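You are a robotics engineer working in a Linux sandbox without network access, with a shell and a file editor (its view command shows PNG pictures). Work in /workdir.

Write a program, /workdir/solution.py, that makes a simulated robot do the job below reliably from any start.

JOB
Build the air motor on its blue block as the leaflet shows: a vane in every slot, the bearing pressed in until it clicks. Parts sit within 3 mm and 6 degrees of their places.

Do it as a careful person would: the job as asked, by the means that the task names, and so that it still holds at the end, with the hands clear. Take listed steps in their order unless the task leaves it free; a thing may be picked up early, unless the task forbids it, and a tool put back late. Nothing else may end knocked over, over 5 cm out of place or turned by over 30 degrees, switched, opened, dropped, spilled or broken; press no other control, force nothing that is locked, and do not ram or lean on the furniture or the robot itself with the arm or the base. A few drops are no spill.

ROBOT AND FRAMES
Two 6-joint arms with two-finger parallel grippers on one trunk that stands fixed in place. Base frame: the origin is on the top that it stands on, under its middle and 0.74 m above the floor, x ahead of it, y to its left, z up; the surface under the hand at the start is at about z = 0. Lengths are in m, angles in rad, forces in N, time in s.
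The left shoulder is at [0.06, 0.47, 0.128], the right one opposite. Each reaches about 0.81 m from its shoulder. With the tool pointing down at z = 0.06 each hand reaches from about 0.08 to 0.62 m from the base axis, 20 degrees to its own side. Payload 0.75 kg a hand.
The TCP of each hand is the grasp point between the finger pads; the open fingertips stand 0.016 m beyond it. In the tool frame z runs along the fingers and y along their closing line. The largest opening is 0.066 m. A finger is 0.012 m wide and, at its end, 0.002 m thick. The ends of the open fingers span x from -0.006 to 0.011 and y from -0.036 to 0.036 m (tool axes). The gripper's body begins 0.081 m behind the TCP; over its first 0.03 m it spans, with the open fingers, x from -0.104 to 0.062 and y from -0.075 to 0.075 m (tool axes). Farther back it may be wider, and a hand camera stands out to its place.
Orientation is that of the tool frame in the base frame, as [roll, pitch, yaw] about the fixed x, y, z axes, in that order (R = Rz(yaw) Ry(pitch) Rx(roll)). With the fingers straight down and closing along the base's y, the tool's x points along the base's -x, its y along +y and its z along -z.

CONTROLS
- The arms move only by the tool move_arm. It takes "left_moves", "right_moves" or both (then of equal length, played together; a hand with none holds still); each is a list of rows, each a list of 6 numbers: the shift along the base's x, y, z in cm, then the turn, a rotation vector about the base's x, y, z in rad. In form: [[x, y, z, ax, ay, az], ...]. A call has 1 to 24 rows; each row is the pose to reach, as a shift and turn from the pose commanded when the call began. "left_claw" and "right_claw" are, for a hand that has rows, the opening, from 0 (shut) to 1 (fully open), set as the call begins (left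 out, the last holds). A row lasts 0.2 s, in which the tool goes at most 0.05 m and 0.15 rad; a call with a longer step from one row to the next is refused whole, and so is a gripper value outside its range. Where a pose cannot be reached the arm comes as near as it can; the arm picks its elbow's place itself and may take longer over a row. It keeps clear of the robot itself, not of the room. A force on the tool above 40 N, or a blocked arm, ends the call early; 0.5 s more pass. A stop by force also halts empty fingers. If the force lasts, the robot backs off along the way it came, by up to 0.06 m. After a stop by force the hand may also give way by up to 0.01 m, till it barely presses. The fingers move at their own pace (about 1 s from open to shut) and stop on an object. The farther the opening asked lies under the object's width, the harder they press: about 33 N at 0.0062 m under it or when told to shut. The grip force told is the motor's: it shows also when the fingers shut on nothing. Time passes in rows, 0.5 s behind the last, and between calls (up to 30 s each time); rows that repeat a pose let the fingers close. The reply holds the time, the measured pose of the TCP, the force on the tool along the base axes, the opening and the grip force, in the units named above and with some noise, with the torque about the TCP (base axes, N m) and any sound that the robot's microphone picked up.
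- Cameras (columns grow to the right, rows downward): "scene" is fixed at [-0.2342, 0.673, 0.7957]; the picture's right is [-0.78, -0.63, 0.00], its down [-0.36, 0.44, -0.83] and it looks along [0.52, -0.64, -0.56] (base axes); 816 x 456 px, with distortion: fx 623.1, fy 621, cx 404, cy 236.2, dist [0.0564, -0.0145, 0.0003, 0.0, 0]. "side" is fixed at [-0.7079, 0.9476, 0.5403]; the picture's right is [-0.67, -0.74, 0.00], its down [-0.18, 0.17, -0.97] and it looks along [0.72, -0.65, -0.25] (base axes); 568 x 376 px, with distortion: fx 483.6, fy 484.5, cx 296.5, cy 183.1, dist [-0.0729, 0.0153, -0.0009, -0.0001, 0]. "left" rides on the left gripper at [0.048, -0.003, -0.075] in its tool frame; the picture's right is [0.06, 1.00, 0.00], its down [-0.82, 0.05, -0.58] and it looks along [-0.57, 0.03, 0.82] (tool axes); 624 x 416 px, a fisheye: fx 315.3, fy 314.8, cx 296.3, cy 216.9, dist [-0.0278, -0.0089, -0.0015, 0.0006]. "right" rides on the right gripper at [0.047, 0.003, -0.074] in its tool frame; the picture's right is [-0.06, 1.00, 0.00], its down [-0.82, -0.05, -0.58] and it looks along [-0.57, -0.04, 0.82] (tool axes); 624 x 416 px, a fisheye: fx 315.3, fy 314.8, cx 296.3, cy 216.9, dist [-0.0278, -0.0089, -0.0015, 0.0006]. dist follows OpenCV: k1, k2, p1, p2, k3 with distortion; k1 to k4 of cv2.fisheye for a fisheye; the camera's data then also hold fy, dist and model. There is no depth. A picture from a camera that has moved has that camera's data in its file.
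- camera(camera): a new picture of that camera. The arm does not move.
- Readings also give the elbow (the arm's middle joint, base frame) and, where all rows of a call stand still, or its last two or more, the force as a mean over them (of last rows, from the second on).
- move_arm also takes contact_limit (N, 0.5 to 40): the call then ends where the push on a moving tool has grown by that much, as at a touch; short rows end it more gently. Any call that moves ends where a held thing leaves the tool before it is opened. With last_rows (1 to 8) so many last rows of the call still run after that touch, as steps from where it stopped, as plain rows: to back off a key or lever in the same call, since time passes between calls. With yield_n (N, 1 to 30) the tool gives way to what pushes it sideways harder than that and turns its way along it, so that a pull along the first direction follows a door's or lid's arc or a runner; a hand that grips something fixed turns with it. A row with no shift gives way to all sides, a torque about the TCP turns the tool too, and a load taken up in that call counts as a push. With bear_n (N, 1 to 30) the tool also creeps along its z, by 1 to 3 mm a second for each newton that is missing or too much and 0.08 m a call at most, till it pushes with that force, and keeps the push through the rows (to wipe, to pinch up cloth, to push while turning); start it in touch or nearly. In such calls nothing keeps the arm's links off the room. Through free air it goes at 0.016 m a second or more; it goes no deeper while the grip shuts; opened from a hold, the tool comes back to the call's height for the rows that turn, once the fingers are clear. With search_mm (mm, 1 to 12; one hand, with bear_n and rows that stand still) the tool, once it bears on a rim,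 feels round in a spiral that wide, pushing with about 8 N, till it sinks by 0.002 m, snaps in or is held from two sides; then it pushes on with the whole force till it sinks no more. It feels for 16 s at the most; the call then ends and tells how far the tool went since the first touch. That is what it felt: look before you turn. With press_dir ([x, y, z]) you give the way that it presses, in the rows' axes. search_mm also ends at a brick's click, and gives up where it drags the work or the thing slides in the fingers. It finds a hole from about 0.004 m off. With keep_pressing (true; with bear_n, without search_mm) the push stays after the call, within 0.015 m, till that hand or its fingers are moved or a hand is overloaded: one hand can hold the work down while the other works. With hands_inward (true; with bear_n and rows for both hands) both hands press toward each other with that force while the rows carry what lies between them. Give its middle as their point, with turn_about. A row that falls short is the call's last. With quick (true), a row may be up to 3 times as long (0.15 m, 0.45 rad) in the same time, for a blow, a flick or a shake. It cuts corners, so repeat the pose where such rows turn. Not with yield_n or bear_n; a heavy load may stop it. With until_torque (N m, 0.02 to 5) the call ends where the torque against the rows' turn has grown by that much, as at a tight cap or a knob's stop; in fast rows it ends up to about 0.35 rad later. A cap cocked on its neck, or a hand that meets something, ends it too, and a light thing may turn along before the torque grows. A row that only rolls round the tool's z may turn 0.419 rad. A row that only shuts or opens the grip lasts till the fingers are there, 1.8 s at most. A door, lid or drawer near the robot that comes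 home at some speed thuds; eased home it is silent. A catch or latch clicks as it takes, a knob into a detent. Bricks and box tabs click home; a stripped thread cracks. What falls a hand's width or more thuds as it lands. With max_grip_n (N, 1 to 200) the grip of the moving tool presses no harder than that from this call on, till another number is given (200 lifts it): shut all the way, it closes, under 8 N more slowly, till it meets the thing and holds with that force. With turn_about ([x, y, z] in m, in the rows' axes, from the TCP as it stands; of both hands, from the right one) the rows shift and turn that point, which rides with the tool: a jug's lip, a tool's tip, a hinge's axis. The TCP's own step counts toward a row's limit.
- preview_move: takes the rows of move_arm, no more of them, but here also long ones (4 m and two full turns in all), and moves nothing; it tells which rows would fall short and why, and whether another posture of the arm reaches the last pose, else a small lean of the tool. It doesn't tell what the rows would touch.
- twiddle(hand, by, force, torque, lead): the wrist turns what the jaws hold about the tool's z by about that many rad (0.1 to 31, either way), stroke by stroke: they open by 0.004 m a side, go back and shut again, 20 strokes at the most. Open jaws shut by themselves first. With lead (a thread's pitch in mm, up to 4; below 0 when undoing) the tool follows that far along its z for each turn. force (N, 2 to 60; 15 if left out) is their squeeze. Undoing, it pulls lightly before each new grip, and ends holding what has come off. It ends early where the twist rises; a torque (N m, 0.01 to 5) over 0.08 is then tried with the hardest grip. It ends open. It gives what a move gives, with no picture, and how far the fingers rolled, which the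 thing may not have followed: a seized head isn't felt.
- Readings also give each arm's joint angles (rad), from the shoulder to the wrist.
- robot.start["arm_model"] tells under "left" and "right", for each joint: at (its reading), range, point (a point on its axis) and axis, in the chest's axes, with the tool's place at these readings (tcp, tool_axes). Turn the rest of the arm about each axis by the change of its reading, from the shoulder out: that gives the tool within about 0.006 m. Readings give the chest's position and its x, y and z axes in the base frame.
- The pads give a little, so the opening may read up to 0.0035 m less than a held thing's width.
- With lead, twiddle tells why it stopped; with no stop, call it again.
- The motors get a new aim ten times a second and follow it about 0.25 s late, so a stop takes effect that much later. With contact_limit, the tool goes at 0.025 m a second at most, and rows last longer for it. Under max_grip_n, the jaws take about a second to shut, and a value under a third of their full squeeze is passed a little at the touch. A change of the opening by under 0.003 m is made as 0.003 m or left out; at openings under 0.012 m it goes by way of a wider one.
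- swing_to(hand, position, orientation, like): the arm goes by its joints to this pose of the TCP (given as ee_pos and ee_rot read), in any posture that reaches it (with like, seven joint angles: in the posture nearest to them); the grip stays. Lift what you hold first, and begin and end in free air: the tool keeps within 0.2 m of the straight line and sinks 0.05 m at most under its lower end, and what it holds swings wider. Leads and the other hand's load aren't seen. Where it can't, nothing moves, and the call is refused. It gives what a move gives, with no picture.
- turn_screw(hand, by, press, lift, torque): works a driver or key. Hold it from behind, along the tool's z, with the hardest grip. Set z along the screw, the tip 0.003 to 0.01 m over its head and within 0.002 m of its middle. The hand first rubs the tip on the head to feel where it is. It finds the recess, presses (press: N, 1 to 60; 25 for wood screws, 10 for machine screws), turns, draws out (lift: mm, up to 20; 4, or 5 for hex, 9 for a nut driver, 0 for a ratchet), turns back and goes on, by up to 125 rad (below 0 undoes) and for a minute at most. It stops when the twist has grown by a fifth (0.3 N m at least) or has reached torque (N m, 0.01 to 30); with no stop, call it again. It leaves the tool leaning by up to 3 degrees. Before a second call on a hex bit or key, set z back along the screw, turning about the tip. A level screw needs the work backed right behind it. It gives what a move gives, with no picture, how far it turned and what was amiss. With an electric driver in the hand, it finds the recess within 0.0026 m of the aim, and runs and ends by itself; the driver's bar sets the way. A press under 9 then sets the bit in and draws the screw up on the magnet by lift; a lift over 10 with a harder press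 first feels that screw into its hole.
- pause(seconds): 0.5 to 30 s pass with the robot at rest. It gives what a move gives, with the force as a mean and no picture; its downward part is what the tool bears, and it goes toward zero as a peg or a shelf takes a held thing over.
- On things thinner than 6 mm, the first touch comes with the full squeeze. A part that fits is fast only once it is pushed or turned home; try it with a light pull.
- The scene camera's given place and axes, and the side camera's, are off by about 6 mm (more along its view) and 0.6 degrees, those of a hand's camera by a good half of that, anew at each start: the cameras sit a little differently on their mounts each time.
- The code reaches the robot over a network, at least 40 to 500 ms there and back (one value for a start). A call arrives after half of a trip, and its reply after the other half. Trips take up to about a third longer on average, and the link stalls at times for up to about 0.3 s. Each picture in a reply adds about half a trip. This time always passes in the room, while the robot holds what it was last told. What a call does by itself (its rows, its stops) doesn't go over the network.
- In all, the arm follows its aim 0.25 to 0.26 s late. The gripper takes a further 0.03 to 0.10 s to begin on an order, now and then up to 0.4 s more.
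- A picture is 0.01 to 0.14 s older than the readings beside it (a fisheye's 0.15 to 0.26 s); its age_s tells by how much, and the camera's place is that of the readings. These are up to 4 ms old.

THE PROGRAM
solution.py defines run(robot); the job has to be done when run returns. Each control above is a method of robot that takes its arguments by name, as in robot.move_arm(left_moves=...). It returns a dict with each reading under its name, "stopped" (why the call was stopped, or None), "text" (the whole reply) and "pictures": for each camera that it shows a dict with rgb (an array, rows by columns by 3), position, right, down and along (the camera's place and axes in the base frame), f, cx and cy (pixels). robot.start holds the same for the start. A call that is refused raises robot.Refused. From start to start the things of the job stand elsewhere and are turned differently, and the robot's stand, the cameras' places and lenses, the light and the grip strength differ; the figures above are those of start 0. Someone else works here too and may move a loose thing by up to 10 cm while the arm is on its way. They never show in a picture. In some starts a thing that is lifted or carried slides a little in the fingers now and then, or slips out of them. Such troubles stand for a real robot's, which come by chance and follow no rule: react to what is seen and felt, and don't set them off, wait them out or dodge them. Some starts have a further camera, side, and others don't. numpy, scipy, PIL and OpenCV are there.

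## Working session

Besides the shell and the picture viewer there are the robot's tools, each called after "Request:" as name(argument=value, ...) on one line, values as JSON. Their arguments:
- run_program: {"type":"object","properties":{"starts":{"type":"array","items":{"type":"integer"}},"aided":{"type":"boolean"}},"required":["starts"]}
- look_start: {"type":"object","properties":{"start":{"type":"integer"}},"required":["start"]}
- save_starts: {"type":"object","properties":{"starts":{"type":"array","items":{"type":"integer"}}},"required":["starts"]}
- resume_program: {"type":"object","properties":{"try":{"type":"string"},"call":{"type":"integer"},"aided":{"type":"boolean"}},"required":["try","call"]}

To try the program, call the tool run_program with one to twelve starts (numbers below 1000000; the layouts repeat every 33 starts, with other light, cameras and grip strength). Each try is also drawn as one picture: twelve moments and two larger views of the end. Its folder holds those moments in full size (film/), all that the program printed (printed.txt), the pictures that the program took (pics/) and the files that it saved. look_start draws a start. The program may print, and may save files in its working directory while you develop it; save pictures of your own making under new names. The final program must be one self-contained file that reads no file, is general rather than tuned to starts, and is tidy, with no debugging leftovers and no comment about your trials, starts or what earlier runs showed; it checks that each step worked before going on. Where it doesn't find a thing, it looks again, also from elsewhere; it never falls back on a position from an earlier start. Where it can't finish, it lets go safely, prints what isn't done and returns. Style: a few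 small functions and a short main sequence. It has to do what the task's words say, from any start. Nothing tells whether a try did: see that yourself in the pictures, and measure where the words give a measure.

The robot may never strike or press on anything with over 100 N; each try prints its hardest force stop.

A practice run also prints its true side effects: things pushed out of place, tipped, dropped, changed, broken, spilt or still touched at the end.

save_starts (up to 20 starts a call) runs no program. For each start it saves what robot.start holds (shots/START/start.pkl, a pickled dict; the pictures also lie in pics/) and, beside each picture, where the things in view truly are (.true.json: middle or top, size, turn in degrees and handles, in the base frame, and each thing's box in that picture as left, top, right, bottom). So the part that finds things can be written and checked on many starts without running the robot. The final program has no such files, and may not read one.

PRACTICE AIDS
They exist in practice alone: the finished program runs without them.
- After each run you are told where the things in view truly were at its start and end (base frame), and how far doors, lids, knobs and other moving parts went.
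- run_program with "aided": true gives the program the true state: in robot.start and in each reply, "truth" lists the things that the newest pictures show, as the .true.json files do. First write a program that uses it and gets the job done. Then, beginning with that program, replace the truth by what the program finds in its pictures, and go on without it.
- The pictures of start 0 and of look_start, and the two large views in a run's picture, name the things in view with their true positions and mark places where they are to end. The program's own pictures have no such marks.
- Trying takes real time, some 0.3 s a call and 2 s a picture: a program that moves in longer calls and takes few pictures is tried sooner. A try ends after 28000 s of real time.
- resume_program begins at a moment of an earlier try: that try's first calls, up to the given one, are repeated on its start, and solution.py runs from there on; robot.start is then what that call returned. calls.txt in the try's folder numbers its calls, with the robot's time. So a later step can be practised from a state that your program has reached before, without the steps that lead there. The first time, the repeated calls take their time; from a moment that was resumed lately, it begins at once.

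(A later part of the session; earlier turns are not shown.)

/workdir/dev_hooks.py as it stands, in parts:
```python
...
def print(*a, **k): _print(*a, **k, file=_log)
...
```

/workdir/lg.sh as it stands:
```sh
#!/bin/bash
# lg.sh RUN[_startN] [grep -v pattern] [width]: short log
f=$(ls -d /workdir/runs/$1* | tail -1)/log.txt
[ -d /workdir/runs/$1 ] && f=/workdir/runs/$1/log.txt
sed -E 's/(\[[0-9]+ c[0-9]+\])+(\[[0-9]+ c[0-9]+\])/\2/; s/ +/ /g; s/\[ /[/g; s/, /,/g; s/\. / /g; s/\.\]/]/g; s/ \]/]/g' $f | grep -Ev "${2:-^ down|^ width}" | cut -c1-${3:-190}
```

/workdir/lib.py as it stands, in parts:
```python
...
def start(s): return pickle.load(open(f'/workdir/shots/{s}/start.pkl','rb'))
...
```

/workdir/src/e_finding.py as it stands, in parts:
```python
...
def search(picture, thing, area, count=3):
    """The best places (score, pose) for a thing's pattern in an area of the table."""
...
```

```bash
cd /workdir && cat > t52.py <<'EOF'
import glob,re,numpy as np
rows={}
for f in sorted(glob.glob('runs/0[4-6]*/log.txt')):
    txt=open(f).read(); s=int(re.search(r'start(\d+)',f).group(1))
    steps=txt.split('STEP ')
    for st in steps:
        for m in re.finditer(r'plan (rotor|cylinder|front plate) (\w+) ([\d.]+) lean ([-\d.]+) \[(.*?)\] \[(.*?)\]',st):
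            if not st.startswith(('set_rotor','set_cyl','set_plate')): continue
            a=np.array(m.group(5).split(),float); b=np.array(m.group(6).split(),float)
            rows[(m.group(1),s%33)]=(max(a[1],b[1]),f[5:-8],m.group(2),m.group(3),m.group(4),a[1:3],b[1:3],st.count('STOPPED'),st.count('AGAIN'))
for k,v in sorted(rows.items(),key=lambda kv:-kv[1][0])[:22]: print(k,v[1:])
EOF
python t52.py; cat src/c_outlines.py | sed -n '/^class Thing/,$p'
```

```text
('rotor', 6) ('054_start39', 'left', '4.74', '0.9', array([0.86, 1.03]), array([0.49, 1.54]), 0, 0)
('rotor', 12) ('061_start111', 'right', '4.56', '0.9', array([0.79, 1.08]), array([0.03, 2.27]), 7, 0)
('front plate', 25) ('058_start91', 'right', '4.8', '0.0', array([-0.42,  2.76]), array([0.73, 0.89]), 1, 1)
('front plate', 20) ('060_start86', 'right', '2.91', '0.3', array([0.72, 1.22]), array([0.32, 1.63]), 0, 1)
('cylinder', 23) ('060_start89', 'left', '2.44', '0.3', array([0.7 , 1.17]), array([0.49, 1.42]), 0, 0)
('cylinder', 4) ('060_start70', 'right', '2.28', '0.3', array([0.69, 1.18]), array([-0.11,  2.28]), 0, 0)
('cylinder', 9) ('054_start42', 'right', '0.77', '0.3', array([0.69, 1.17]), array([0.39, 1.58]), 0, 1)
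('cylinder', 14) ('058_start80', 'right', '0.4', '0.0', array([0.68, 1.17]), array([0.27, 1.74]), 0, 0)
('cylinder', 2) ('040_start2', 'right', '1.97', '0.45', array([0.67, 1.24]), array([0.21, 1.89]), 1, 0)
('front plate', 28) ('061_start127', 'left', '2.44', '0.15', array([0.67, 1.29]), array([0.5 , 1.32]), 0, 0)
('rotor', 9) ('054_start42', 'left', '3.5', '0.75', array([-0.34,  2.65]), array([0.66, 1.18]), 0, 0)
('cylinder', 30) ('061_start129', 'left', '2.01', '0.15', array([0.65, 1.22]), array([0.26, 1.76]), 0, 0)
('cylinder', 6) ('054_start39', 'right', '0.72', '0.15', array([0.64, 1.24]), array([0.26, 1.77]), 0, 0)
('front plate', 23) ('060_start89', 'right', '3.8', '0.3', array([0.42, 1.75]), array([0.64, 1.09]), 0, 0)
('cylinder', 7) ('060_start73', 'right', '2.35', '0.15', array([0.63, 1.26]), array([0.42, 1.52]), 0, 0)
('cylinder', 15) ('060_start81', 'left', '3.03', '0.3', array([-0.17,  2.48]), array([0.63, 1.18]), 0, 0)
('front plate', 26) ('058_start92', 'left', '1.04', '0.15', array([0.63, 1.34]), array([0.31, 1.6 ]), 0, 0)
('cylinder', 24) ('061_start123', 'right', '2.81', '0.3', array([0.63, 1.29]), array([0.24, 1.82]), 0, 1)
('rotor', 4) ('060_start70', 'right', '1.84', '0.3', array([0.61, 1.19]), array([-0.16,  2.22]), 0, 0)
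('cylinder', 26) ('058_start92', 'left', '0.31', '0.3', array([0.61, 1.32]), array([0.26, 1.78]), 0, 0)
('rotor', 31) ('060_start97', 'right', '2.48', '0.6', array([0.61, 1.28]), array([-0.16,  2.32]), 0, 0)
('rotor', 10) ('060_start76', 'right', '1.99', '0.45', array([0.61, 1.22]), array([0.13, 1.9 ]), 0, 0)
class Thing:
    """Something seen by its outline. Its pose counts from its parent: the table (None), a hand or another thing.

    drums are its solid round parts (radius, low, high), and deck hides what sticks in it below that height.
    pattern holds the level edges to search for, at the given turns and step. mark is a hole (middle, radius) that tells
    how it is turned, among the multiples of an angle. size is a part's width between the fingers,
    its height, the height at which it is held and the opening to take it with. fallen is how it looks lying on its side.
    """

    def __init__(self, name, outline, drums=(), deck=-np.inf, pattern=(), turns=(0,), step=0.002, mark=None, size=(0, 0, 0, 0)):
        self.name, self.outline, self.drums, self.deck = name, outline, drums, deck
        self.pattern, self.turns, self.step, self.mark, self.fallen = pattern, turns, step, mark, None
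        self.width, self.height, self.hold, self.opening = np.array(size) * MM
        self.sides = [spin(yaw) for yaw in ALL_ROUND] if drums else [flat(x, 0, yaw) for x in (0.003, -0.003) for yaw in (0, np.pi)]
        self.put(None, None, np.zeros(6))

    def put(self, parent, at, spread):
        self.parent, self.at, self.cov = parent, at, np.diag(np.square(spread) + 1e-12)
        self.seen, self.fitting, self.clarity, self.found = 0, 0, 0, False
        return self

    def doubt(self, share):
        self.cov = self.cov + np.diag(np.square(share * (SLIDING if self.held else LYING)))

    def shifted(self, x):
        """Held things slide and turn about the fingertips, others about their own origin."""
        change = pose(x[:3], x[3:])
        return TIPS @ change @ inverse(TIPS) @ self.at if self.held else self.at @ change

    @property
    def held(self):
        return isinstance(self.parent, Arm)

    @property
    def lying(self):
        return self.fallen is not None and self.parent is self.fallen

    @property
    def base(self):
        """The thing that stands on the table and carries this one."""
        return self.parent.base if isinstance(self.parent, Thing) else self

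    @property
    def known(self):
        return self.base.at is not None

    @property
    def pose(self):
        return self.at if self.parent is None else self.parent.pose @ self.at

    @property
    def points(self):
        rims = [arc((0, 0, z), radius, ANY, 16) for radius, low, high in self.drums for z in (high, (low + high) / 2)]
        return apply(self.pose, np.vstack([self.outline(np.array([200, 100, 300])), *rims])[:, :3])

    @property
    def share(self):
        return self.fitting / (self.seen + 4)


class Bench:
    """The two arms and what is known of the things on the table."""

    def __init__(self, robot):
        self.robot, self.arms = robot, [Arm(robot, side, self) for side in ('right', 'left')]
        self.leaflet = Thing('leaflet', leaflet_outline, turns=np.arange(-2, -1.15, 0.02), step=0.005, pattern=[
            line((-210, -96, 2), (210, -96, 2), STEEL, 30), line((210, 57, 262), (-210, 57, 262), STEEL, 30)])
        self.block = Thing('block', block_outline, deck=33, turns=np.arange(0, np.pi, 0.06), step=0.003,
                           pattern=[oblong(60, 55, 34, BLUE, 8), arc((0, 0, 32), 29, -BLUE, 30)],
                           mark=((0, 24.7, 31.5), 2.2, np.pi / 2), size=(120, 34, 0, 0))
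        self.holder = Thing('vane holder', vane_holder_outline, deck=19, turns=np.arange(0, np.pi, 0.04), step=0.003,
                            pattern=[oblong(112, 23, 18, -BLUE, 7)], size=(46, 18, 11, 60))
        self.stand = Thing('pin stand', pin_stand_outline, deck=20, turns=np.arange(0, np.pi, 0.06), step=0.003,
                           pattern=[oblong(65, 32, 19, -BLUE, 7)], mark=((-30, 0, 19), 6.4, np.pi))
        self.cylinder = Thing('cylinder', cylinder_outline, [(29, 0, 45)], turns=np.arange(8) * TURN / 8, pattern=[
            arc((0, 0, 45), 29, -BRIGHT, 30), arc((0, 0, 0), 29, -BRIGHT, 30), arc((0, 0, 45), 29, BLUE, 24),
            arc((0, -3, 45), 23.5, -BLUE, 24)], mark=((0, 24.7, 45), 2.2, 0.01), size=(58, 45, 30, 66))
        self.plate = Thing('front plate', plate_outline, [(28.7, 0, 12)], step=0.0015, pattern=[
            arc((0, 0, 12), 29, BLUE, 40), arc((0, 0, 12), 29, BRIGHT, 30), arc((0, 0, 6), 6.5, -BRIGHT, 12)],
            mark=((0, 24.7, 12), 2.2, 0.01), size=(57.5, 12, 6.5, 66))
        self.rotor = Thing('rotor', rotor_outline, ROTOR_DRUMS, turns=np.arange(8) * TURN / 48, step=0.0015,
                           pattern=[rotor_face(STEEL), arc((0, 0, 56), 19.5, BLUE, 24)], size=(12, 83, 70, 34))
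        self.rotor.fallen = Thing('lying rotor', lying_rotor_outline, pattern=lying_rotor_pattern(), turns=np.arange(0, TURN, 0.15))
        self.bearing = Thing('bearing', bearing_outline, [(13.8, 0, 8)], step=0.0012, size=(28, 8, 6, 46),
                             pattern=[arc((0, 0, 8), 11.8, RED, 30), arc((0, 0, 8), 7.8, -RED, 20)])
        self.loose = [self.block, self.holder, self.stand, self.cylinder, self.plate, self.rotor, self.bearing]
        self.pin = Thing('pin', pin_outline, [(2, 0, 68)], size=(4, 68, 27, 24))
        self.pin.put(self.stand, pose((0.038, 0, 0.005)), STANDING * 1.5)
        self.vanes = [Thing('vane', vane_outline, size=(3, 44, 36, 20)).put(
            self.holder, flat(x * MM, 0, np.pi / 2, 0.006), STANDING + 2 * LYING * [0.2, 0.2, 0, 0, 0, 1]) for x in HOLDER_SLOTS]
        self.things, self.stack = [self.leaflet, *self.loose, self.pin, *self.vanes], [self.block]
        self.movable = [self.holder, self.cylinder, self.plate, self.bearing]

    @property
    def carried(self):
        return [thing for thing in self.things if thing.held]

    def nearest(self, point):
        """The arm that carries something, or else the one nearest to a point."""
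        return min([part.parent for part in self.carried] or self.arms, key=lambda arm: np.linalg.norm(arm.shoulder - point))

    def obstacles(self, but=None):
        """Points on the robot's trunk and on the known things that are not in a hand, but for one and what it bears."""
        return np.vstack([TRUNK, *[thing.points for thing in self.things
                                   if thing.known and not thing.held and but not in (thing, thing.base)]])
```

```bash
cd /workdir && ./lg.sh 061_start117 'spot|guesses|calibrate|seek|push' 200 | sed -n '/STEP set_plate/,$p' | sed -E 's/\[\([0-9]+,[0-9]+\),.*\),(\([0-9]+,[0-9]+\))\]/\1/' | head -40; echo; ./lg.sh 061_start128 'spot|guesses|calibrate|seek|push' 200 | sed -n '/STEP set_cylinder/,$p' | head -60
```

```text
STEP set_plate
 relay front plate [3.1 3.44] 2.58 [0.36 -0.27]
plan front plate right 2.58 lean 0.15 [0.54 0.32 1.89 0.15 1 0.93] [0.96 0.4 1.47 0.14 1.17 2.15]
[212 c554] settle front plate [-1.2 -0.4 11.8 8.7 4.5] [(132,109)]
[213 c556] settle front plate [0.6 1.3 0.1 3.4 -4.5] [(132,100)]
[214 c558] settle front plate [0.3 -0.7 -0.5 4.5 5.8] [(132,103)]
[215 c561] round [-0.57 0.7 -1.06 4 1.48] [(131,90)]
 width 0.0566 31.4
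 held 103 72 [0.15 -0.53 -0.72 27.26 -8.11] true [3 -1 0] tilt 1
 peek front plate 104 76 [0.07 0.01 -0.29 26.69 -27.49] true [4 1 1] tilt 1 (13,10,array([0.55,24.28,83.24]))
 peek front plate 104 74 [-0.02 0.1 0.11 5.85 -2.57] true [4 0 -0] tilt 2 (13,8,array([0.45,24.45,83.23]))
[223 c570] AGAIN
STOPPED stopped in row 7 (right hand): the held thing left the tool; the commanded pose is now the measured one
SOUND heard: thud
TROUBLE set_plate the arm met something on its way
 truth [('block',[313,-59,17],0),('cylinder',[313,-59,53],0),('rotor',[313,-59,61],0),('vane',[307,-45,52],0),('vane',[298,-57,52],0),('vane',[322,-47,52],0),('vane',[303,-71,52],0),('vane',[329,-62,5
CHECKPOINT views616 call 616
CHECKPOINT views661 call 661
TROUBLE set_plate the front plate cannot be found
 truth [('block',[313,-59,17],0),('cylinder',[313,-59,53],0),('rotor',[313,-59,61],0),('plate',[274,-92,59],48),('bearing',[108,-151,4],0),('leaflet',[587,14,133],0),('holder',[273,-351,9],0),('card',
CHECKPOINT views714 call 714
CHECKPOINT views761 call 761
TROUBLE set_plate the front plate cannot be found
 truth [('block',[313,-59,17],0),('cylinder',[313,-59,53],0),('rotor',[313,-59,61],0),('plate',[274,-92,59],48),('bearing',[108,-151,4],0),('holder',[273,-351,9],0),('holder',[372,196,10],0)]
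CHECKPOINT views820 call 820
CHECKPOINT views865 call 865
TROUBLE set_plate the front plate cannot be found
 truth [('block',[313,-59,17],0),('cylinder',[313,-59,53],0),('pin',[316,-34,48],1),('rotor',[313,-59,61],0),('plate',[274,-92,59],48),('bearing',[108,-151,4],0),('leaflet',[587,14,133],0),('holder',[
Stopped,as the front plate cannot be found Not done: set plate,set bearing,press bearing
END 881 2965 cam 595 move 2041 cpu 250 ['cyl [0 0 53] 0/0','pin [-1 25 48] -88/1','rot [0 0 61] -119/0',[]]

STEP set_cylinder
 relay cylinder [2.5 2.01] 1.99 [0.4 0.35]
plan cylinder left 1.99 lean 0.15 [-0.93 0.6 1.31 0.03 1.11 1.98] [-1.22 0.37 1.58 -0.28 1.13 -1.33]
[47 c162] settle cylinder [-1.7 1.1 17.3 39.7 4.6] [(117,103)]
[48 c164] settle cylinder [-0.1 -0.6 0.8 3.2 1] [(118,101)]
[49 c167] round [-0.39 0.91 -0.22 5.5 0.07] [(108,85)]
 width 0.0572 27.5
STOPPED stopped in row 6 (left hand): the held thing left the tool; the commanded pose is now the measured one
TROUBLE set_cylinder the cylinder has slipped from the fingers
 truth [('block',[177,34,17],0),('cylinder',[391,58,23],0),('pin',[170,11,48],0),('rotor',[108,177,42],0),('vane',[83,-87,28],0),('vane',[101,-118,28],0),('vane',[119,-149,28],0),('vane',[137,-180,28]
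 relay cylinder [2.47 2.01] 2.01 [0.4 0.35]
plan cylinder left 2.01 lean 0.15 [-0.93 0.58 1.35 0.03 1.07 2.13] [-1.22 0.37 1.58 -0.28 1.13 -1.33]
[51 c184] settle cylinder [-1 0.9 16.1 30.5 6.6] [(117,104)]
[52 c186] settle cylinder [-0.2 -0 -1.3 4.3 2] [(118,104)]
[53 c189] round [0.33 0.28 0.74 2.41 0.81] [(111,85)]
 width 0.0572 27.8
 held 104 87 [-0.26 -0.17 0.06 8.01 -28.63] true [12 -9 -1] tilt 1
STOPPED stopped in row 4 (left hand): the held thing left the tool; the commanded pose is now the measured one
TROUBLE set_cylinder the arm met something on its way
MOVED motor cylinder [0.282,0.129,0.029] 115.0 -> [0.321,0.046,0.029] -65.0 90
 truth [('block',[177,34,17],0),('cylinder',[321,46,29],90),('pin',[170,11,48],0),('rotor',[108,177,42],0),('vane',[83,-87,28],0),('vane',[101,-118,28],0),('vane',[119,-149,28],0),('vane',[137,-180,28
MOVED motor cylinder [0.318,0.053,0.029] 115.0 -> [0.311,0.067,0.029] 115.0 90
MOVED motor cylinder [0.311,0.067,0.029] 115.0 -> [0.318,0.053,0.029] 115.0 90
MOVED motor cylinder [0.318,0.053,0.029] 115.0 -> [0.291,0.11,0.029] 115.0 90
MOVED motor cylinder [0.291,0.11,0.029] 115.0 -> [0.304,0.083,0.029] 115.0 90
MOVED motor cylinder [0.304,0.083,0.029] 115.0 -> [0.3,0.091,0.029] 115.0 90
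CHECKPOINT views238 call 238
CHECKPOINT views283 call 283
TROUBLE set_cylinder the cylinder cannot be found
 truth [('block',[177,34,17],0),('cylinder',[300,91,29],90),('pin',[170,11,48],0),('rotor',[108,177,42],0),('vane',[83,-87,28],0),('vane',[101,-118,28],0),('vane',[119,-149,28],0),('vane',[137,-180,28
CHECKPOINT views343 call 343
CHECKPOINT views390 call 390
TROUBLE set_cylinder the cylinder cannot be found
 truth [('block',[177,34,17],0),('cylinder',[300,91,29],90),('pin',[170,11,48],0),('rotor',[108,177,42],0),('vane',[83,-87,28],0),('vane',[101,-118,28],0),('vane',[119,-149,28],0),('vane',[137,-180,28
Stopped,as the cylinder cannot be found Not done: set cylinder,press pin,set rotor,square rotor,set vane,set vane,set vane,set vane,set vane,set vane,check vanes,set plate,set bearing,press bearing
END 412 1578 cam 362 move 1079 cpu 84 ['pin [0 24 48] -117/0',[]]
```

```bash
cd /workdir && for f in $(grep -l "held thing left" runs/*/log.txt); do echo "== $f"; ./lg.sh $(basename $(dirname $f)) 'spot|guesses|calibrate|seek|push|settle|relay|CHECK' 170 | sed -E 's/\[\([0-9]+,[0-9]+\),.*\),(\([0-9]+,[0-9]+\))\]/\1/' | grep -B3 -A2 "held thing left" | grep -v '^ truth'; done
```

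```text
== runs/054_start50/log.txt
plan cylinder right 0.68 lean 0.3 [0.8 0.24 1.94 0.38 0.97 -1.73] [1.11 0.55 1.31 0.25 1.06 -0.87]
[48 c158] round [0.68 0.06 -1.31 4.24 7] [(125,83)]
 width 0.057 32.9
STOPPED stopped in row 6 (right hand): the held thing left the tool; the commanded pose is now the measured one
TROUBLE set_cylinder the cylinder has slipped from the fingers
== runs/060_start70/log.txt
[233 c685] round [0.04 -0.04 -0.38 5.13 2.57] [(132,104)]
 width 0.0575 32.4
[235 c688] held 122 108 [-0.09 -0.13 -0.27 9.07 -0.15] true [4 -9 0] tilt 0
STOPPED stopped in row 19 (right hand): the held thing left the tool; the commanded pose is now the measured one
SOUND heard: thud
TROUBLE set_plate the arm met something on its way
== runs/060_start73/log.txt
[215 c652] round [-0.17 0.43 0.38 4.84 5.13] [(132,104)]
 width 0.0568 33.0
 held 123 98 [-0 -0.12 0.04 7.95 -6.81] true [-4 -2 0] tilt 0
STOPPED stopped in row 4 (right hand): the held thing left the tool; the commanded pose is now the measured one
TROUBLE set_plate the arm met something on its way
== runs/060_start85/log.txt
[232 c710] round [0.08 0.2 0.1 0.11 0.73] [(112,80)]
 width 0.0574 32.8
[235 c713] held 104 81 [0.15 -0.29 -1.51 63.57 4.2] true [0 -2 2] tilt 0
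STOPPED stopped in row 5 (left hand): the held thing left the tool; the commanded pose is now the measured one
TROUBLE set_plate the arm met something on its way
== runs/061_start117/log.txt
 peek front plate 104 76 [0.07 0.01 -0.29 26.69 -27.49] true [4 1 1] tilt 1 (13,10,array([0.55,24.28,83.24]))
 peek front plate 104 74 [-0.02 0.1 0.11 5.85 -2.57] true [4 0 -0] tilt 2 (13,8,array([0.45,24.45,83.23]))
[223 c570] AGAIN
STOPPED stopped in row 7 (right hand): the held thing left the tool; the commanded pose is now the measured one
SOUND heard: thud
TROUBLE set_plate the arm met something on its way
== runs/061_start128/log.txt
plan cylinder left 1.99 lean 0.15 [-0.93 0.6 1.31 0.03 1.11 1.98] [-1.22 0.37 1.58 -0.28 1.13 -1.33]
[49 c167] round [-0.39 0.91 -0.22 5.5 0.07] [(108,85)]
 width 0.0572 27.5
STOPPED stopped in row 6 (left hand): the held thing left the tool; the commanded pose is now the measured one
TROUBLE set_cylinder the cylinder has slipped from the fingers
--
[53 c189] round [0.33 0.28 0.74 2.41 0.81] [(111,85)]
 width 0.0572 27.8
 held 104 87 [-0.26 -0.17 0.06 8.01 -28.63] true [12 -9 -1] tilt 1
STOPPED stopped in row 4 (left hand): the held thing left the tool; the commanded pose is now the measured one
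TROUBLE set_cylinder the arm met something on its way
MOVED motor cylinder [0.282,0.129,0.029] 115.0 -> [0.321,0.046,0.029] -65.0 90
```

```bash
cd /workdir; cat dev_turn.py; cat t50.py; ls runs | grep -E '^05[5-9]'
```

```text
def vane_list(bench):
    B = LAST['motor bench block']; R = LAST['motor rotor']
    out = [apply(inverse(flat(*R['centre'][:2], np.radians(B['yaw']))), t['centre']) * 1e3 for t in DEV['truth'] if t['name'] == 'rotor vane']
    return sorted((int(np.degrees(bearing_of(p) - np.pi / 2) % 360), round(float(np.hypot(*p[:2])), 1)) for p in out)
def turn_exp(bench, angle, method):
    rotor = bench.rotor
    angle -= wrap(yaw_of(rotor.at) + angle, SIXTH)
    arm, grip = take_hold(bench, rotor, rotor.pose @ spin(angle))
    arm.learn(GENTLY); n = abs(angle) / SIXTH; lift = 0
    turns = np.linspace(0, angle, int(9 * n) + 2)
    if method == 'slow': turns = np.linspace(0, angle, int(47 * n) + 2)
    if method == 'wiggle': turns = [0.3, 0.3, -0.3, -0.3] * 3 + [angle]
    if method == 'lift': lift = 0.005; arm.straight(up(lift) @ rotor.pose @ grip)
    arm.follow([arm.readings_for(up(lift) @ rotor.pose @ spin(turn) @ grip) for turn in turns])
    rotor.put(bench.block, rotor.at @ spin(angle), LYING * [0.6, 0.6, 5, 1, 1, 4])
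    let_go(arm, rotor)
    track(arm, bench.stack)
    print(' EXP', method, round(angle, 2), round(np.pi - tilt_of(grip), 2), vane_list(bench))
_check_vanes = check_vanes
def check_vanes(bench):
    locate(bench, bench.block)
    print(' EXP start', vane_list(bench))
    k = int(abs(bench.robot.start['truth'][0]['yaw'])) % 3
    with suppress(Trouble):
        for method in (('slow', 'lift'), ('lift', 'slow'), ('slow', 'plain'))[k]:
            for _ in range(4):
                turn_exp(bench, SIXTH, method)
        turn_exp(bench, 0, 'wiggle')
    square_rotor(bench)
STEPS = tuple(check_vanes if s is _check_vanes else s for s in STEPS)
from dry import *
def deepest(b, T):
    pts = np.vstack([t.points for t in (b.rotor, b.pin, b.cylinder)])
    for h in np.arange(0.014, 0.032, 0.001):
        if gap_to_hand(apply(inverse(up(h) @ T), pts), 0.003, 0.015, ()) > 0.0015: break
    return h
def one(n):
    robot = Ideal(n); robot.travelling = False; b = bench_for(n, robot); B = b.block.pose
    b.cylinder.put(b.block, up(.031), LYING); b.rotor.put(b.block, up(.0203), LYING); b.pin.put(b.block, PIN_HOME, LYING)
    seats = [up(0.026) @ b.rotor.pose @ h for h in VANE_HOMES]; best = {}
    for c, arm, grip, k in sorted(ways(b, b.vanes[2], b.vanes[2].pose, seats), key=first):
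        if c < np.inf and k // 2 not in best:
            T = b.rotor.pose @ VANE_HOMES[k] @ grip
            best[k // 2] = '%s%4.1f %s%d h%d q%.1f' % (arm.side[0], c, 'io'[int((T - B)[:2, 3] @ T[:2, 0] > 0)], round((np.pi - tilt_of(grip)) * 100), deepest(b, T) * 1e3, arm.readings_for(T)[2])
    return '%2d ' % n + ' | '.join('%-18s' % best.get(k, '-') for k in (1, 2, 0, 3, 4, 5))
if __name__ == '__main__':
    for l in Pool().imap(one, range(33)): print(l, flush=True)
055_start0
056_start52
057_start0
058_start67
058_start73
058_start80
058_start82
058_start83
058_start85
058_start87
058_start89
058_start91
058_start92
058_start93
058_start97
059_start67
059_start82
059_start89
059_start91
```

```bash
cd /workdir && grep -h "EXP" runs/*/log.txt | sed -E 's/\[[0-9]+ c[0-9]+\]//g; s/, /,/g' | cut -c1-150 | head -34; OMP_NUM_THREADS=1 python t50.py | sed -E 's/ h[0-9]+//g; s/ +/ /g'
```

```text
 EXP start [(31,15.0),(89,16.2),(149,14.1),(210,16.4),(272,14.3),(330,15.1)]
 EXP lift 1.02 0.0 [(28,15.6),(87,14.9),(148,18.2),(211,15.0),(271,17.5),(329,14.1)]
 EXP lift 1.03 0.01 [(31,15.0),(89,16.2),(150,16.1),(211,18.6),(273,16.6),(330,16.1)]
 EXP lift 1.04 0.0 [(31,15.0),(89,16.2),(151,18.1),(207,18.4),(268,17.1),(329,14.1)]
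 EXP lift 1.06 0.01 [(31,15.0),(93,16.6),(151,17.1),(209,19.2),(268,17.1),(330,15.1)]
 EXP slow 1.04 0.0 [(31,15.0),(89,16.2),(150,16.1),(209,17.8),(271,17.5),(330,16.1)]
 EXP slow 1.05 0.01 [(25,14.9),(87,14.9),(147,16.3),(207,17.0),(267,18.0),(327,16.3)]
 EXP slow 1.09 0.01 [(11,14.4),(71,15.0),(132,16.6),(191,18.0),(251,18.0),(311,15.7)]
 EXP slow 1.37 0.01 [(22,15.6),(83,14.6),(146,15.3),(207,17.0),(264,17.7),(323,15.5)]
 EXP wiggle 0.09 0.0 [(39,14.8),(98,17.5),(158,20.0),(217,19.7),(280,16.6),(341,15.0)]
 EXP start [(29,15.0),(89,14.4),(153,13.9),(208,14.0),(269,14.4),(331,14.8)]
 EXP slow 1.05 0.0 [(20,14.3),(80,14.9),(141,15.8),(205,15.1),(260,14.9),(320,13.6)]
 EXP slow 1.18 0.15 [(29,15.0),(85,16.4),(143,17.1),(205,16.1),(266,15.0),(329,13.4)]
 EXP slow 1.11 0.15 [(25,16.1),(86,15.0),(144,16.2),(209,16.0),(270,16.6),(329,15.7)]
 EXP slow 1.1 0.15 [(29,16.0),(88,15.8),(149,15.7),(209,18.0),(270,16.6),(329,15.7)]
 EXP lift 1.04 0.15 [(29,15.0),(91,15.3),(151,17.0),(212,17.0),(272,17.5),(329,15.7)]
 EXP lift 1.05 0.15 [(25,15.1),(88,15.8),(151,17.0),(213,18.0),(270,16.6),(326,15.2)]
 EXP lift 1.05 0.15 [(29,15.0),(91,15.3),(151,17.0),(212,17.0),(272,17.5),(329,15.7)]
 EXP lift 1.02 0.15 [(29,15.0),(90,16.6),(148,16.6),(209,18.0),(268,15.8),(327,14.3)]
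 EXP wiggle 0.02 0.0 [(25,15.1),(87,17.2),(145,18.4),(206,18.1),(267,17.2),(329,15.7)]
 EXP start [(25,15.3),(83,15.0),(147,15.7),(206,16.6),(267,17.0),(327,15.7)]
 EXP slow 1.09 0.15 [(28,15.8),(88,14.0),(150,15.2),(211,16.4),(270,17.1),(327,15.7)]
 EXP slow 1.04 0.15 [(25,15.3),(83,15.0),(149,14.3),(209,17.2),(267,17.0),(327,15.7)]
 EXP slow 1.09 0.15 [(20,15.7),(83,15.0),(145,14.8),(205,15.3),(264,18.0),(324,16.1)]
 EXP slow 1.15 0.15 [(25,15.3),(87,15.0),(147,15.7),(211,16.4),(270,17.1),(327,15.7)]
 EXP lift 1.08 0.15 [(28,15.8),(87,15.0),(150,15.2),(209,17.2),(270,17.1),(332,16.2)]
 EXP lift 1.04 0.15 [(28,15.8),(87,15.0),(147,15.7),(208,15.8),(270,17.1),(328,16.6)]
 EXP lift 1.05 0.15 [(28,15.8),(91,15.1),(150,15.2),(211,16.4),(270,17.1),(328,16.6)]
 EXP lift 1.03 0.15 [(28,15.8),(87,15.0),(147,15.7),(209,17.2),(270,17.1),(328,16.6)]
 EXP wiggle 0.0 0.15 [(39,15.6),(101,16.8),(161,18.4),(221,19.1),(281,16.8),(339,15.5)]
 EXP start [(30,16.0),(88,15.3),(149,16.1),(210,16.0),(273,15.7),(334,15.8)]
 EXP slow 1.03 0.45 [(30,15.0),(88,15.3),(148,14.8),(210,16.0),(269,17.5),(331,15.3)]
 EXP slow 1.08 0.45 [(34,14.0),(91,14.8),(152,16.6),(210,16.0),(269,17.5),(328,14.8)]
 EXP slow 1.03 0.45 [(22,15.1),(86,14.4),(150,13.9),(206,16.0),(266,18.0),(323,15.2)]
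 0 r 1.8 o15 q1.9 | r 1.9 o15 q1.8 | r 1.9 o15 q1.9 | r 2.3 o15 q1.6 | r 3.6 i15 q1.8 | r 2.2 o15 q1.7
 1 r 2.8 o15 q1.2 | r 3.8 i15 q1.4 | r 2.0 o15 q1.5 | r 3.5 o15 q1.1 | r 2.1 o15 q1.4 | r 1.9 o15 q1.5
 2 r 3.6 i15 q1.6 | r 2.2 o15 q1.5 | r 2.3 o15 q1.4 | r 1.9 o15 q1.7 | r 1.8 o15 q1.8 | r 1.9 o15 q1.6
 3 r 2.8 o15 q1.2 | r 2.1 o15 q1.5 | r 3.9 i15 q1.4 | r 2.0 o15 q1.5 | r 2.2 o15 q1.4 | r 3.6 o15 q1.1
 4 r 2.1 o15 q2.1 | r 2.0 o15 q2.2 | r 2.5 o15 q1.9 | r 2.0 o15 q2.2 | r 2.2 o15 q2.0 | r 3.2 o15 q1.9
 5 r 2.2 o30 q1.3 | r 2.0 o30 q1.5 | r 5.1 i15 q1.1 | r 2.6 o30 q1.2 | r 4.8 i15 q1.1 | r 4.6 i15 q1.1
 6 r 1.9 o15 q2.0 | r 1.8 o15 q2.1 | r 2.1 o15 q1.9 | r 2.0 o15 q1.9 | r 2.5 o15 q1.7 | r 2.7 o15 q1.7
 7 r 2.3 o15 q1.5 | r 2.0 o15 q1.8 | r 3.8 i15 q1.7 | r 2.0 o15 q1.8 | r 2.1 o15 q1.7 | r 2.5 o15 q1.5
 8 r 1.9 o15 q1.7 | r 1.9 o15 q1.7 | r 2.1 o15 q1.6 | r 2.2 o15 q1.5 | r 3.1 o15 q1.3 | r 2.6 o15 q1.4
 9 r 2.1 o15 q1.5 | r 1.8 o15 q1.7 | r 3.1 o15 q1.3 | r 1.8 o15 q1.7 | r 2.0 o15 q1.5 | r 2.6 o15 q1.3
10 r 3.7 i15 q1.6 | r 2.3 o15 q1.4 | r 2.5 o15 q1.4 | r 2.0 o15 q1.7 | r 1.9 o15 q1.7 | r 2.1 o15 q1.6
11 r 2.2 o15 q1.5 | r 2.0 o15 q1.7 | r 2.9 o15 q1.3 | r 2.0 o15 q1.6 | r 2.3 o15 q1.4 | r 3.6 o15 q1.2
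12 r 2.2 o15 q2.2 | r 2.0 o15 q2.4 | r 2.6 o15 q2.1 | r 2.0 o15 q2.3 | r 2.2 o15 q2.2 | r 2.8 o15 q2.1
13 r 3.7 i15 q1.3 | r 2.8 o15 q1.2 | r 3.8 o15 q1.0 | r 1.9 o15 q1.4 | r 1.8 o15 q1.5 | r 2.1 o30 q1.4
14 r 2.0 o15 q1.9 | r 2.1 o15 q1.8 | r 2.1 o15 q1.8 | r 2.4 o15 q1.6 | r 3.7 i15 q1.8 | r 2.4 o15 q1.6
15 r 2.6 o45 q1.3 | r 3.0 o45 q1.2 | - | - | - | - 
16 - | - | r 2.4 o45 q1.3 | - | - | r 2.9 o45 q1.2
17 r 2.2 o30 q1.3 | r 6.4 i15 q0.9 | r 2.1 o30 q1.4 | r 5.5 i15 q1.0 | r 5.6 i15 q1.0 | r 4.0 o30 q1.0
18 r 3.7 i15 q1.4 | r 2.9 o15 q1.2 | r 2.6 o15 q1.2 | r 2.1 o15 q1.5 | r 1.9 o15 q1.6 | r 2.0 o15 q1.5
19 r 4.2 o75 q1.1 | - | l 5.3 o60 q1.8 | - | l 5.4 o60 q1.4 | l 5.4 o60 q1.9
20 r 2.2 o15 q1.8 | r 2.0 o15 q2.0 | r 3.8 i15 q1.9 | r 2.0 o15 q2.0 | r 2.1 o15 q1.9 | r 2.5 o15 q1.7
21 r 2.1 o15 q1.5 | r 2.7 o15 q1.3 | r 2.0 o15 q1.7 | r 3.8 i15 q1.5 | r 2.4 o15 q1.4 | r 2.0 o15 q1.6
22 r 2.1 o15 q1.8 | r 2.4 o15 q1.7 | r 1.9 o15 q2.0 | r 3.8 i15 q1.8 | r 2.2 o15 q1.7 | r 2.0 o15 q1.9
23 r 3.0 o45 q1.2 | - | r 2.1 o30 q1.3 | - | - | r 3.4 o45 q1.1
24 r 2.1 o15 q1.5 | r 2.9 o15 q1.3 | r 1.9 o15 q1.7 | r 3.0 o15 q1.3 | r 2.1 o15 q1.5 | r 1.9 o15 q1.7
25 r 2.1 o30 q1.4 | r 4.8 o15 q0.9 | r 2.1 o30 q1.4 | r 5.3 i15 q1.0 | r 5.3 i15 q1.0 | r 4.6 o15 q0.9
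26 r 3.9 i15 q1.3 | r 3.9 o15 q1.1 | r 3.0 o15 q1.2 | r 2.3 o15 q1.3 | r 2.0 o15 q1.5 | r 2.1 o15 q1.4
27 r 4.6 o45 q1.0 | - | r 2.6 o45 q1.3 | - | - | r 6.4 o60 q0.9
28 r 2.4 o15 q1.4 | r 2.0 o15 q1.6 | r 3.8 i15 q1.5 | r 2.0 o15 q1.6 | r 2.1 o15 q1.5 | r 2.9 o15 q1.2
29 r 2.0 o30 q1.5 | r 2.0 o30 q1.5 | r 3.1 o15 q1.1 | r 2.9 o15 q1.2 | r 4.2 i15 q1.2 | r 4.1 i15 q1.2
30 r 2.8 o45 q1.3 | r 6.5 i15 q0.9 | r 2.1 o30 q1.4 | r 5.9 i15 q1.0 | r 6.4 i15 q0.9 | r 2.9 o45 q1.2
31 r 2.0 o15 q2.0 | r 2.0 o15 q2.1 | r 2.3 o15 q1.9 | r 2.1 o15 q2.0 | r 2.4 o15 q1.8 | r 3.7 i15 q2.0
32 r 2.7 o15 q1.6 | r 2.1 o15 q1.8 | r 2.7 o15 q1.6 | r 2.0 o15 q1.9 | r 1.9 o15 q1.9 | r 2.1 o15 q1.8
```

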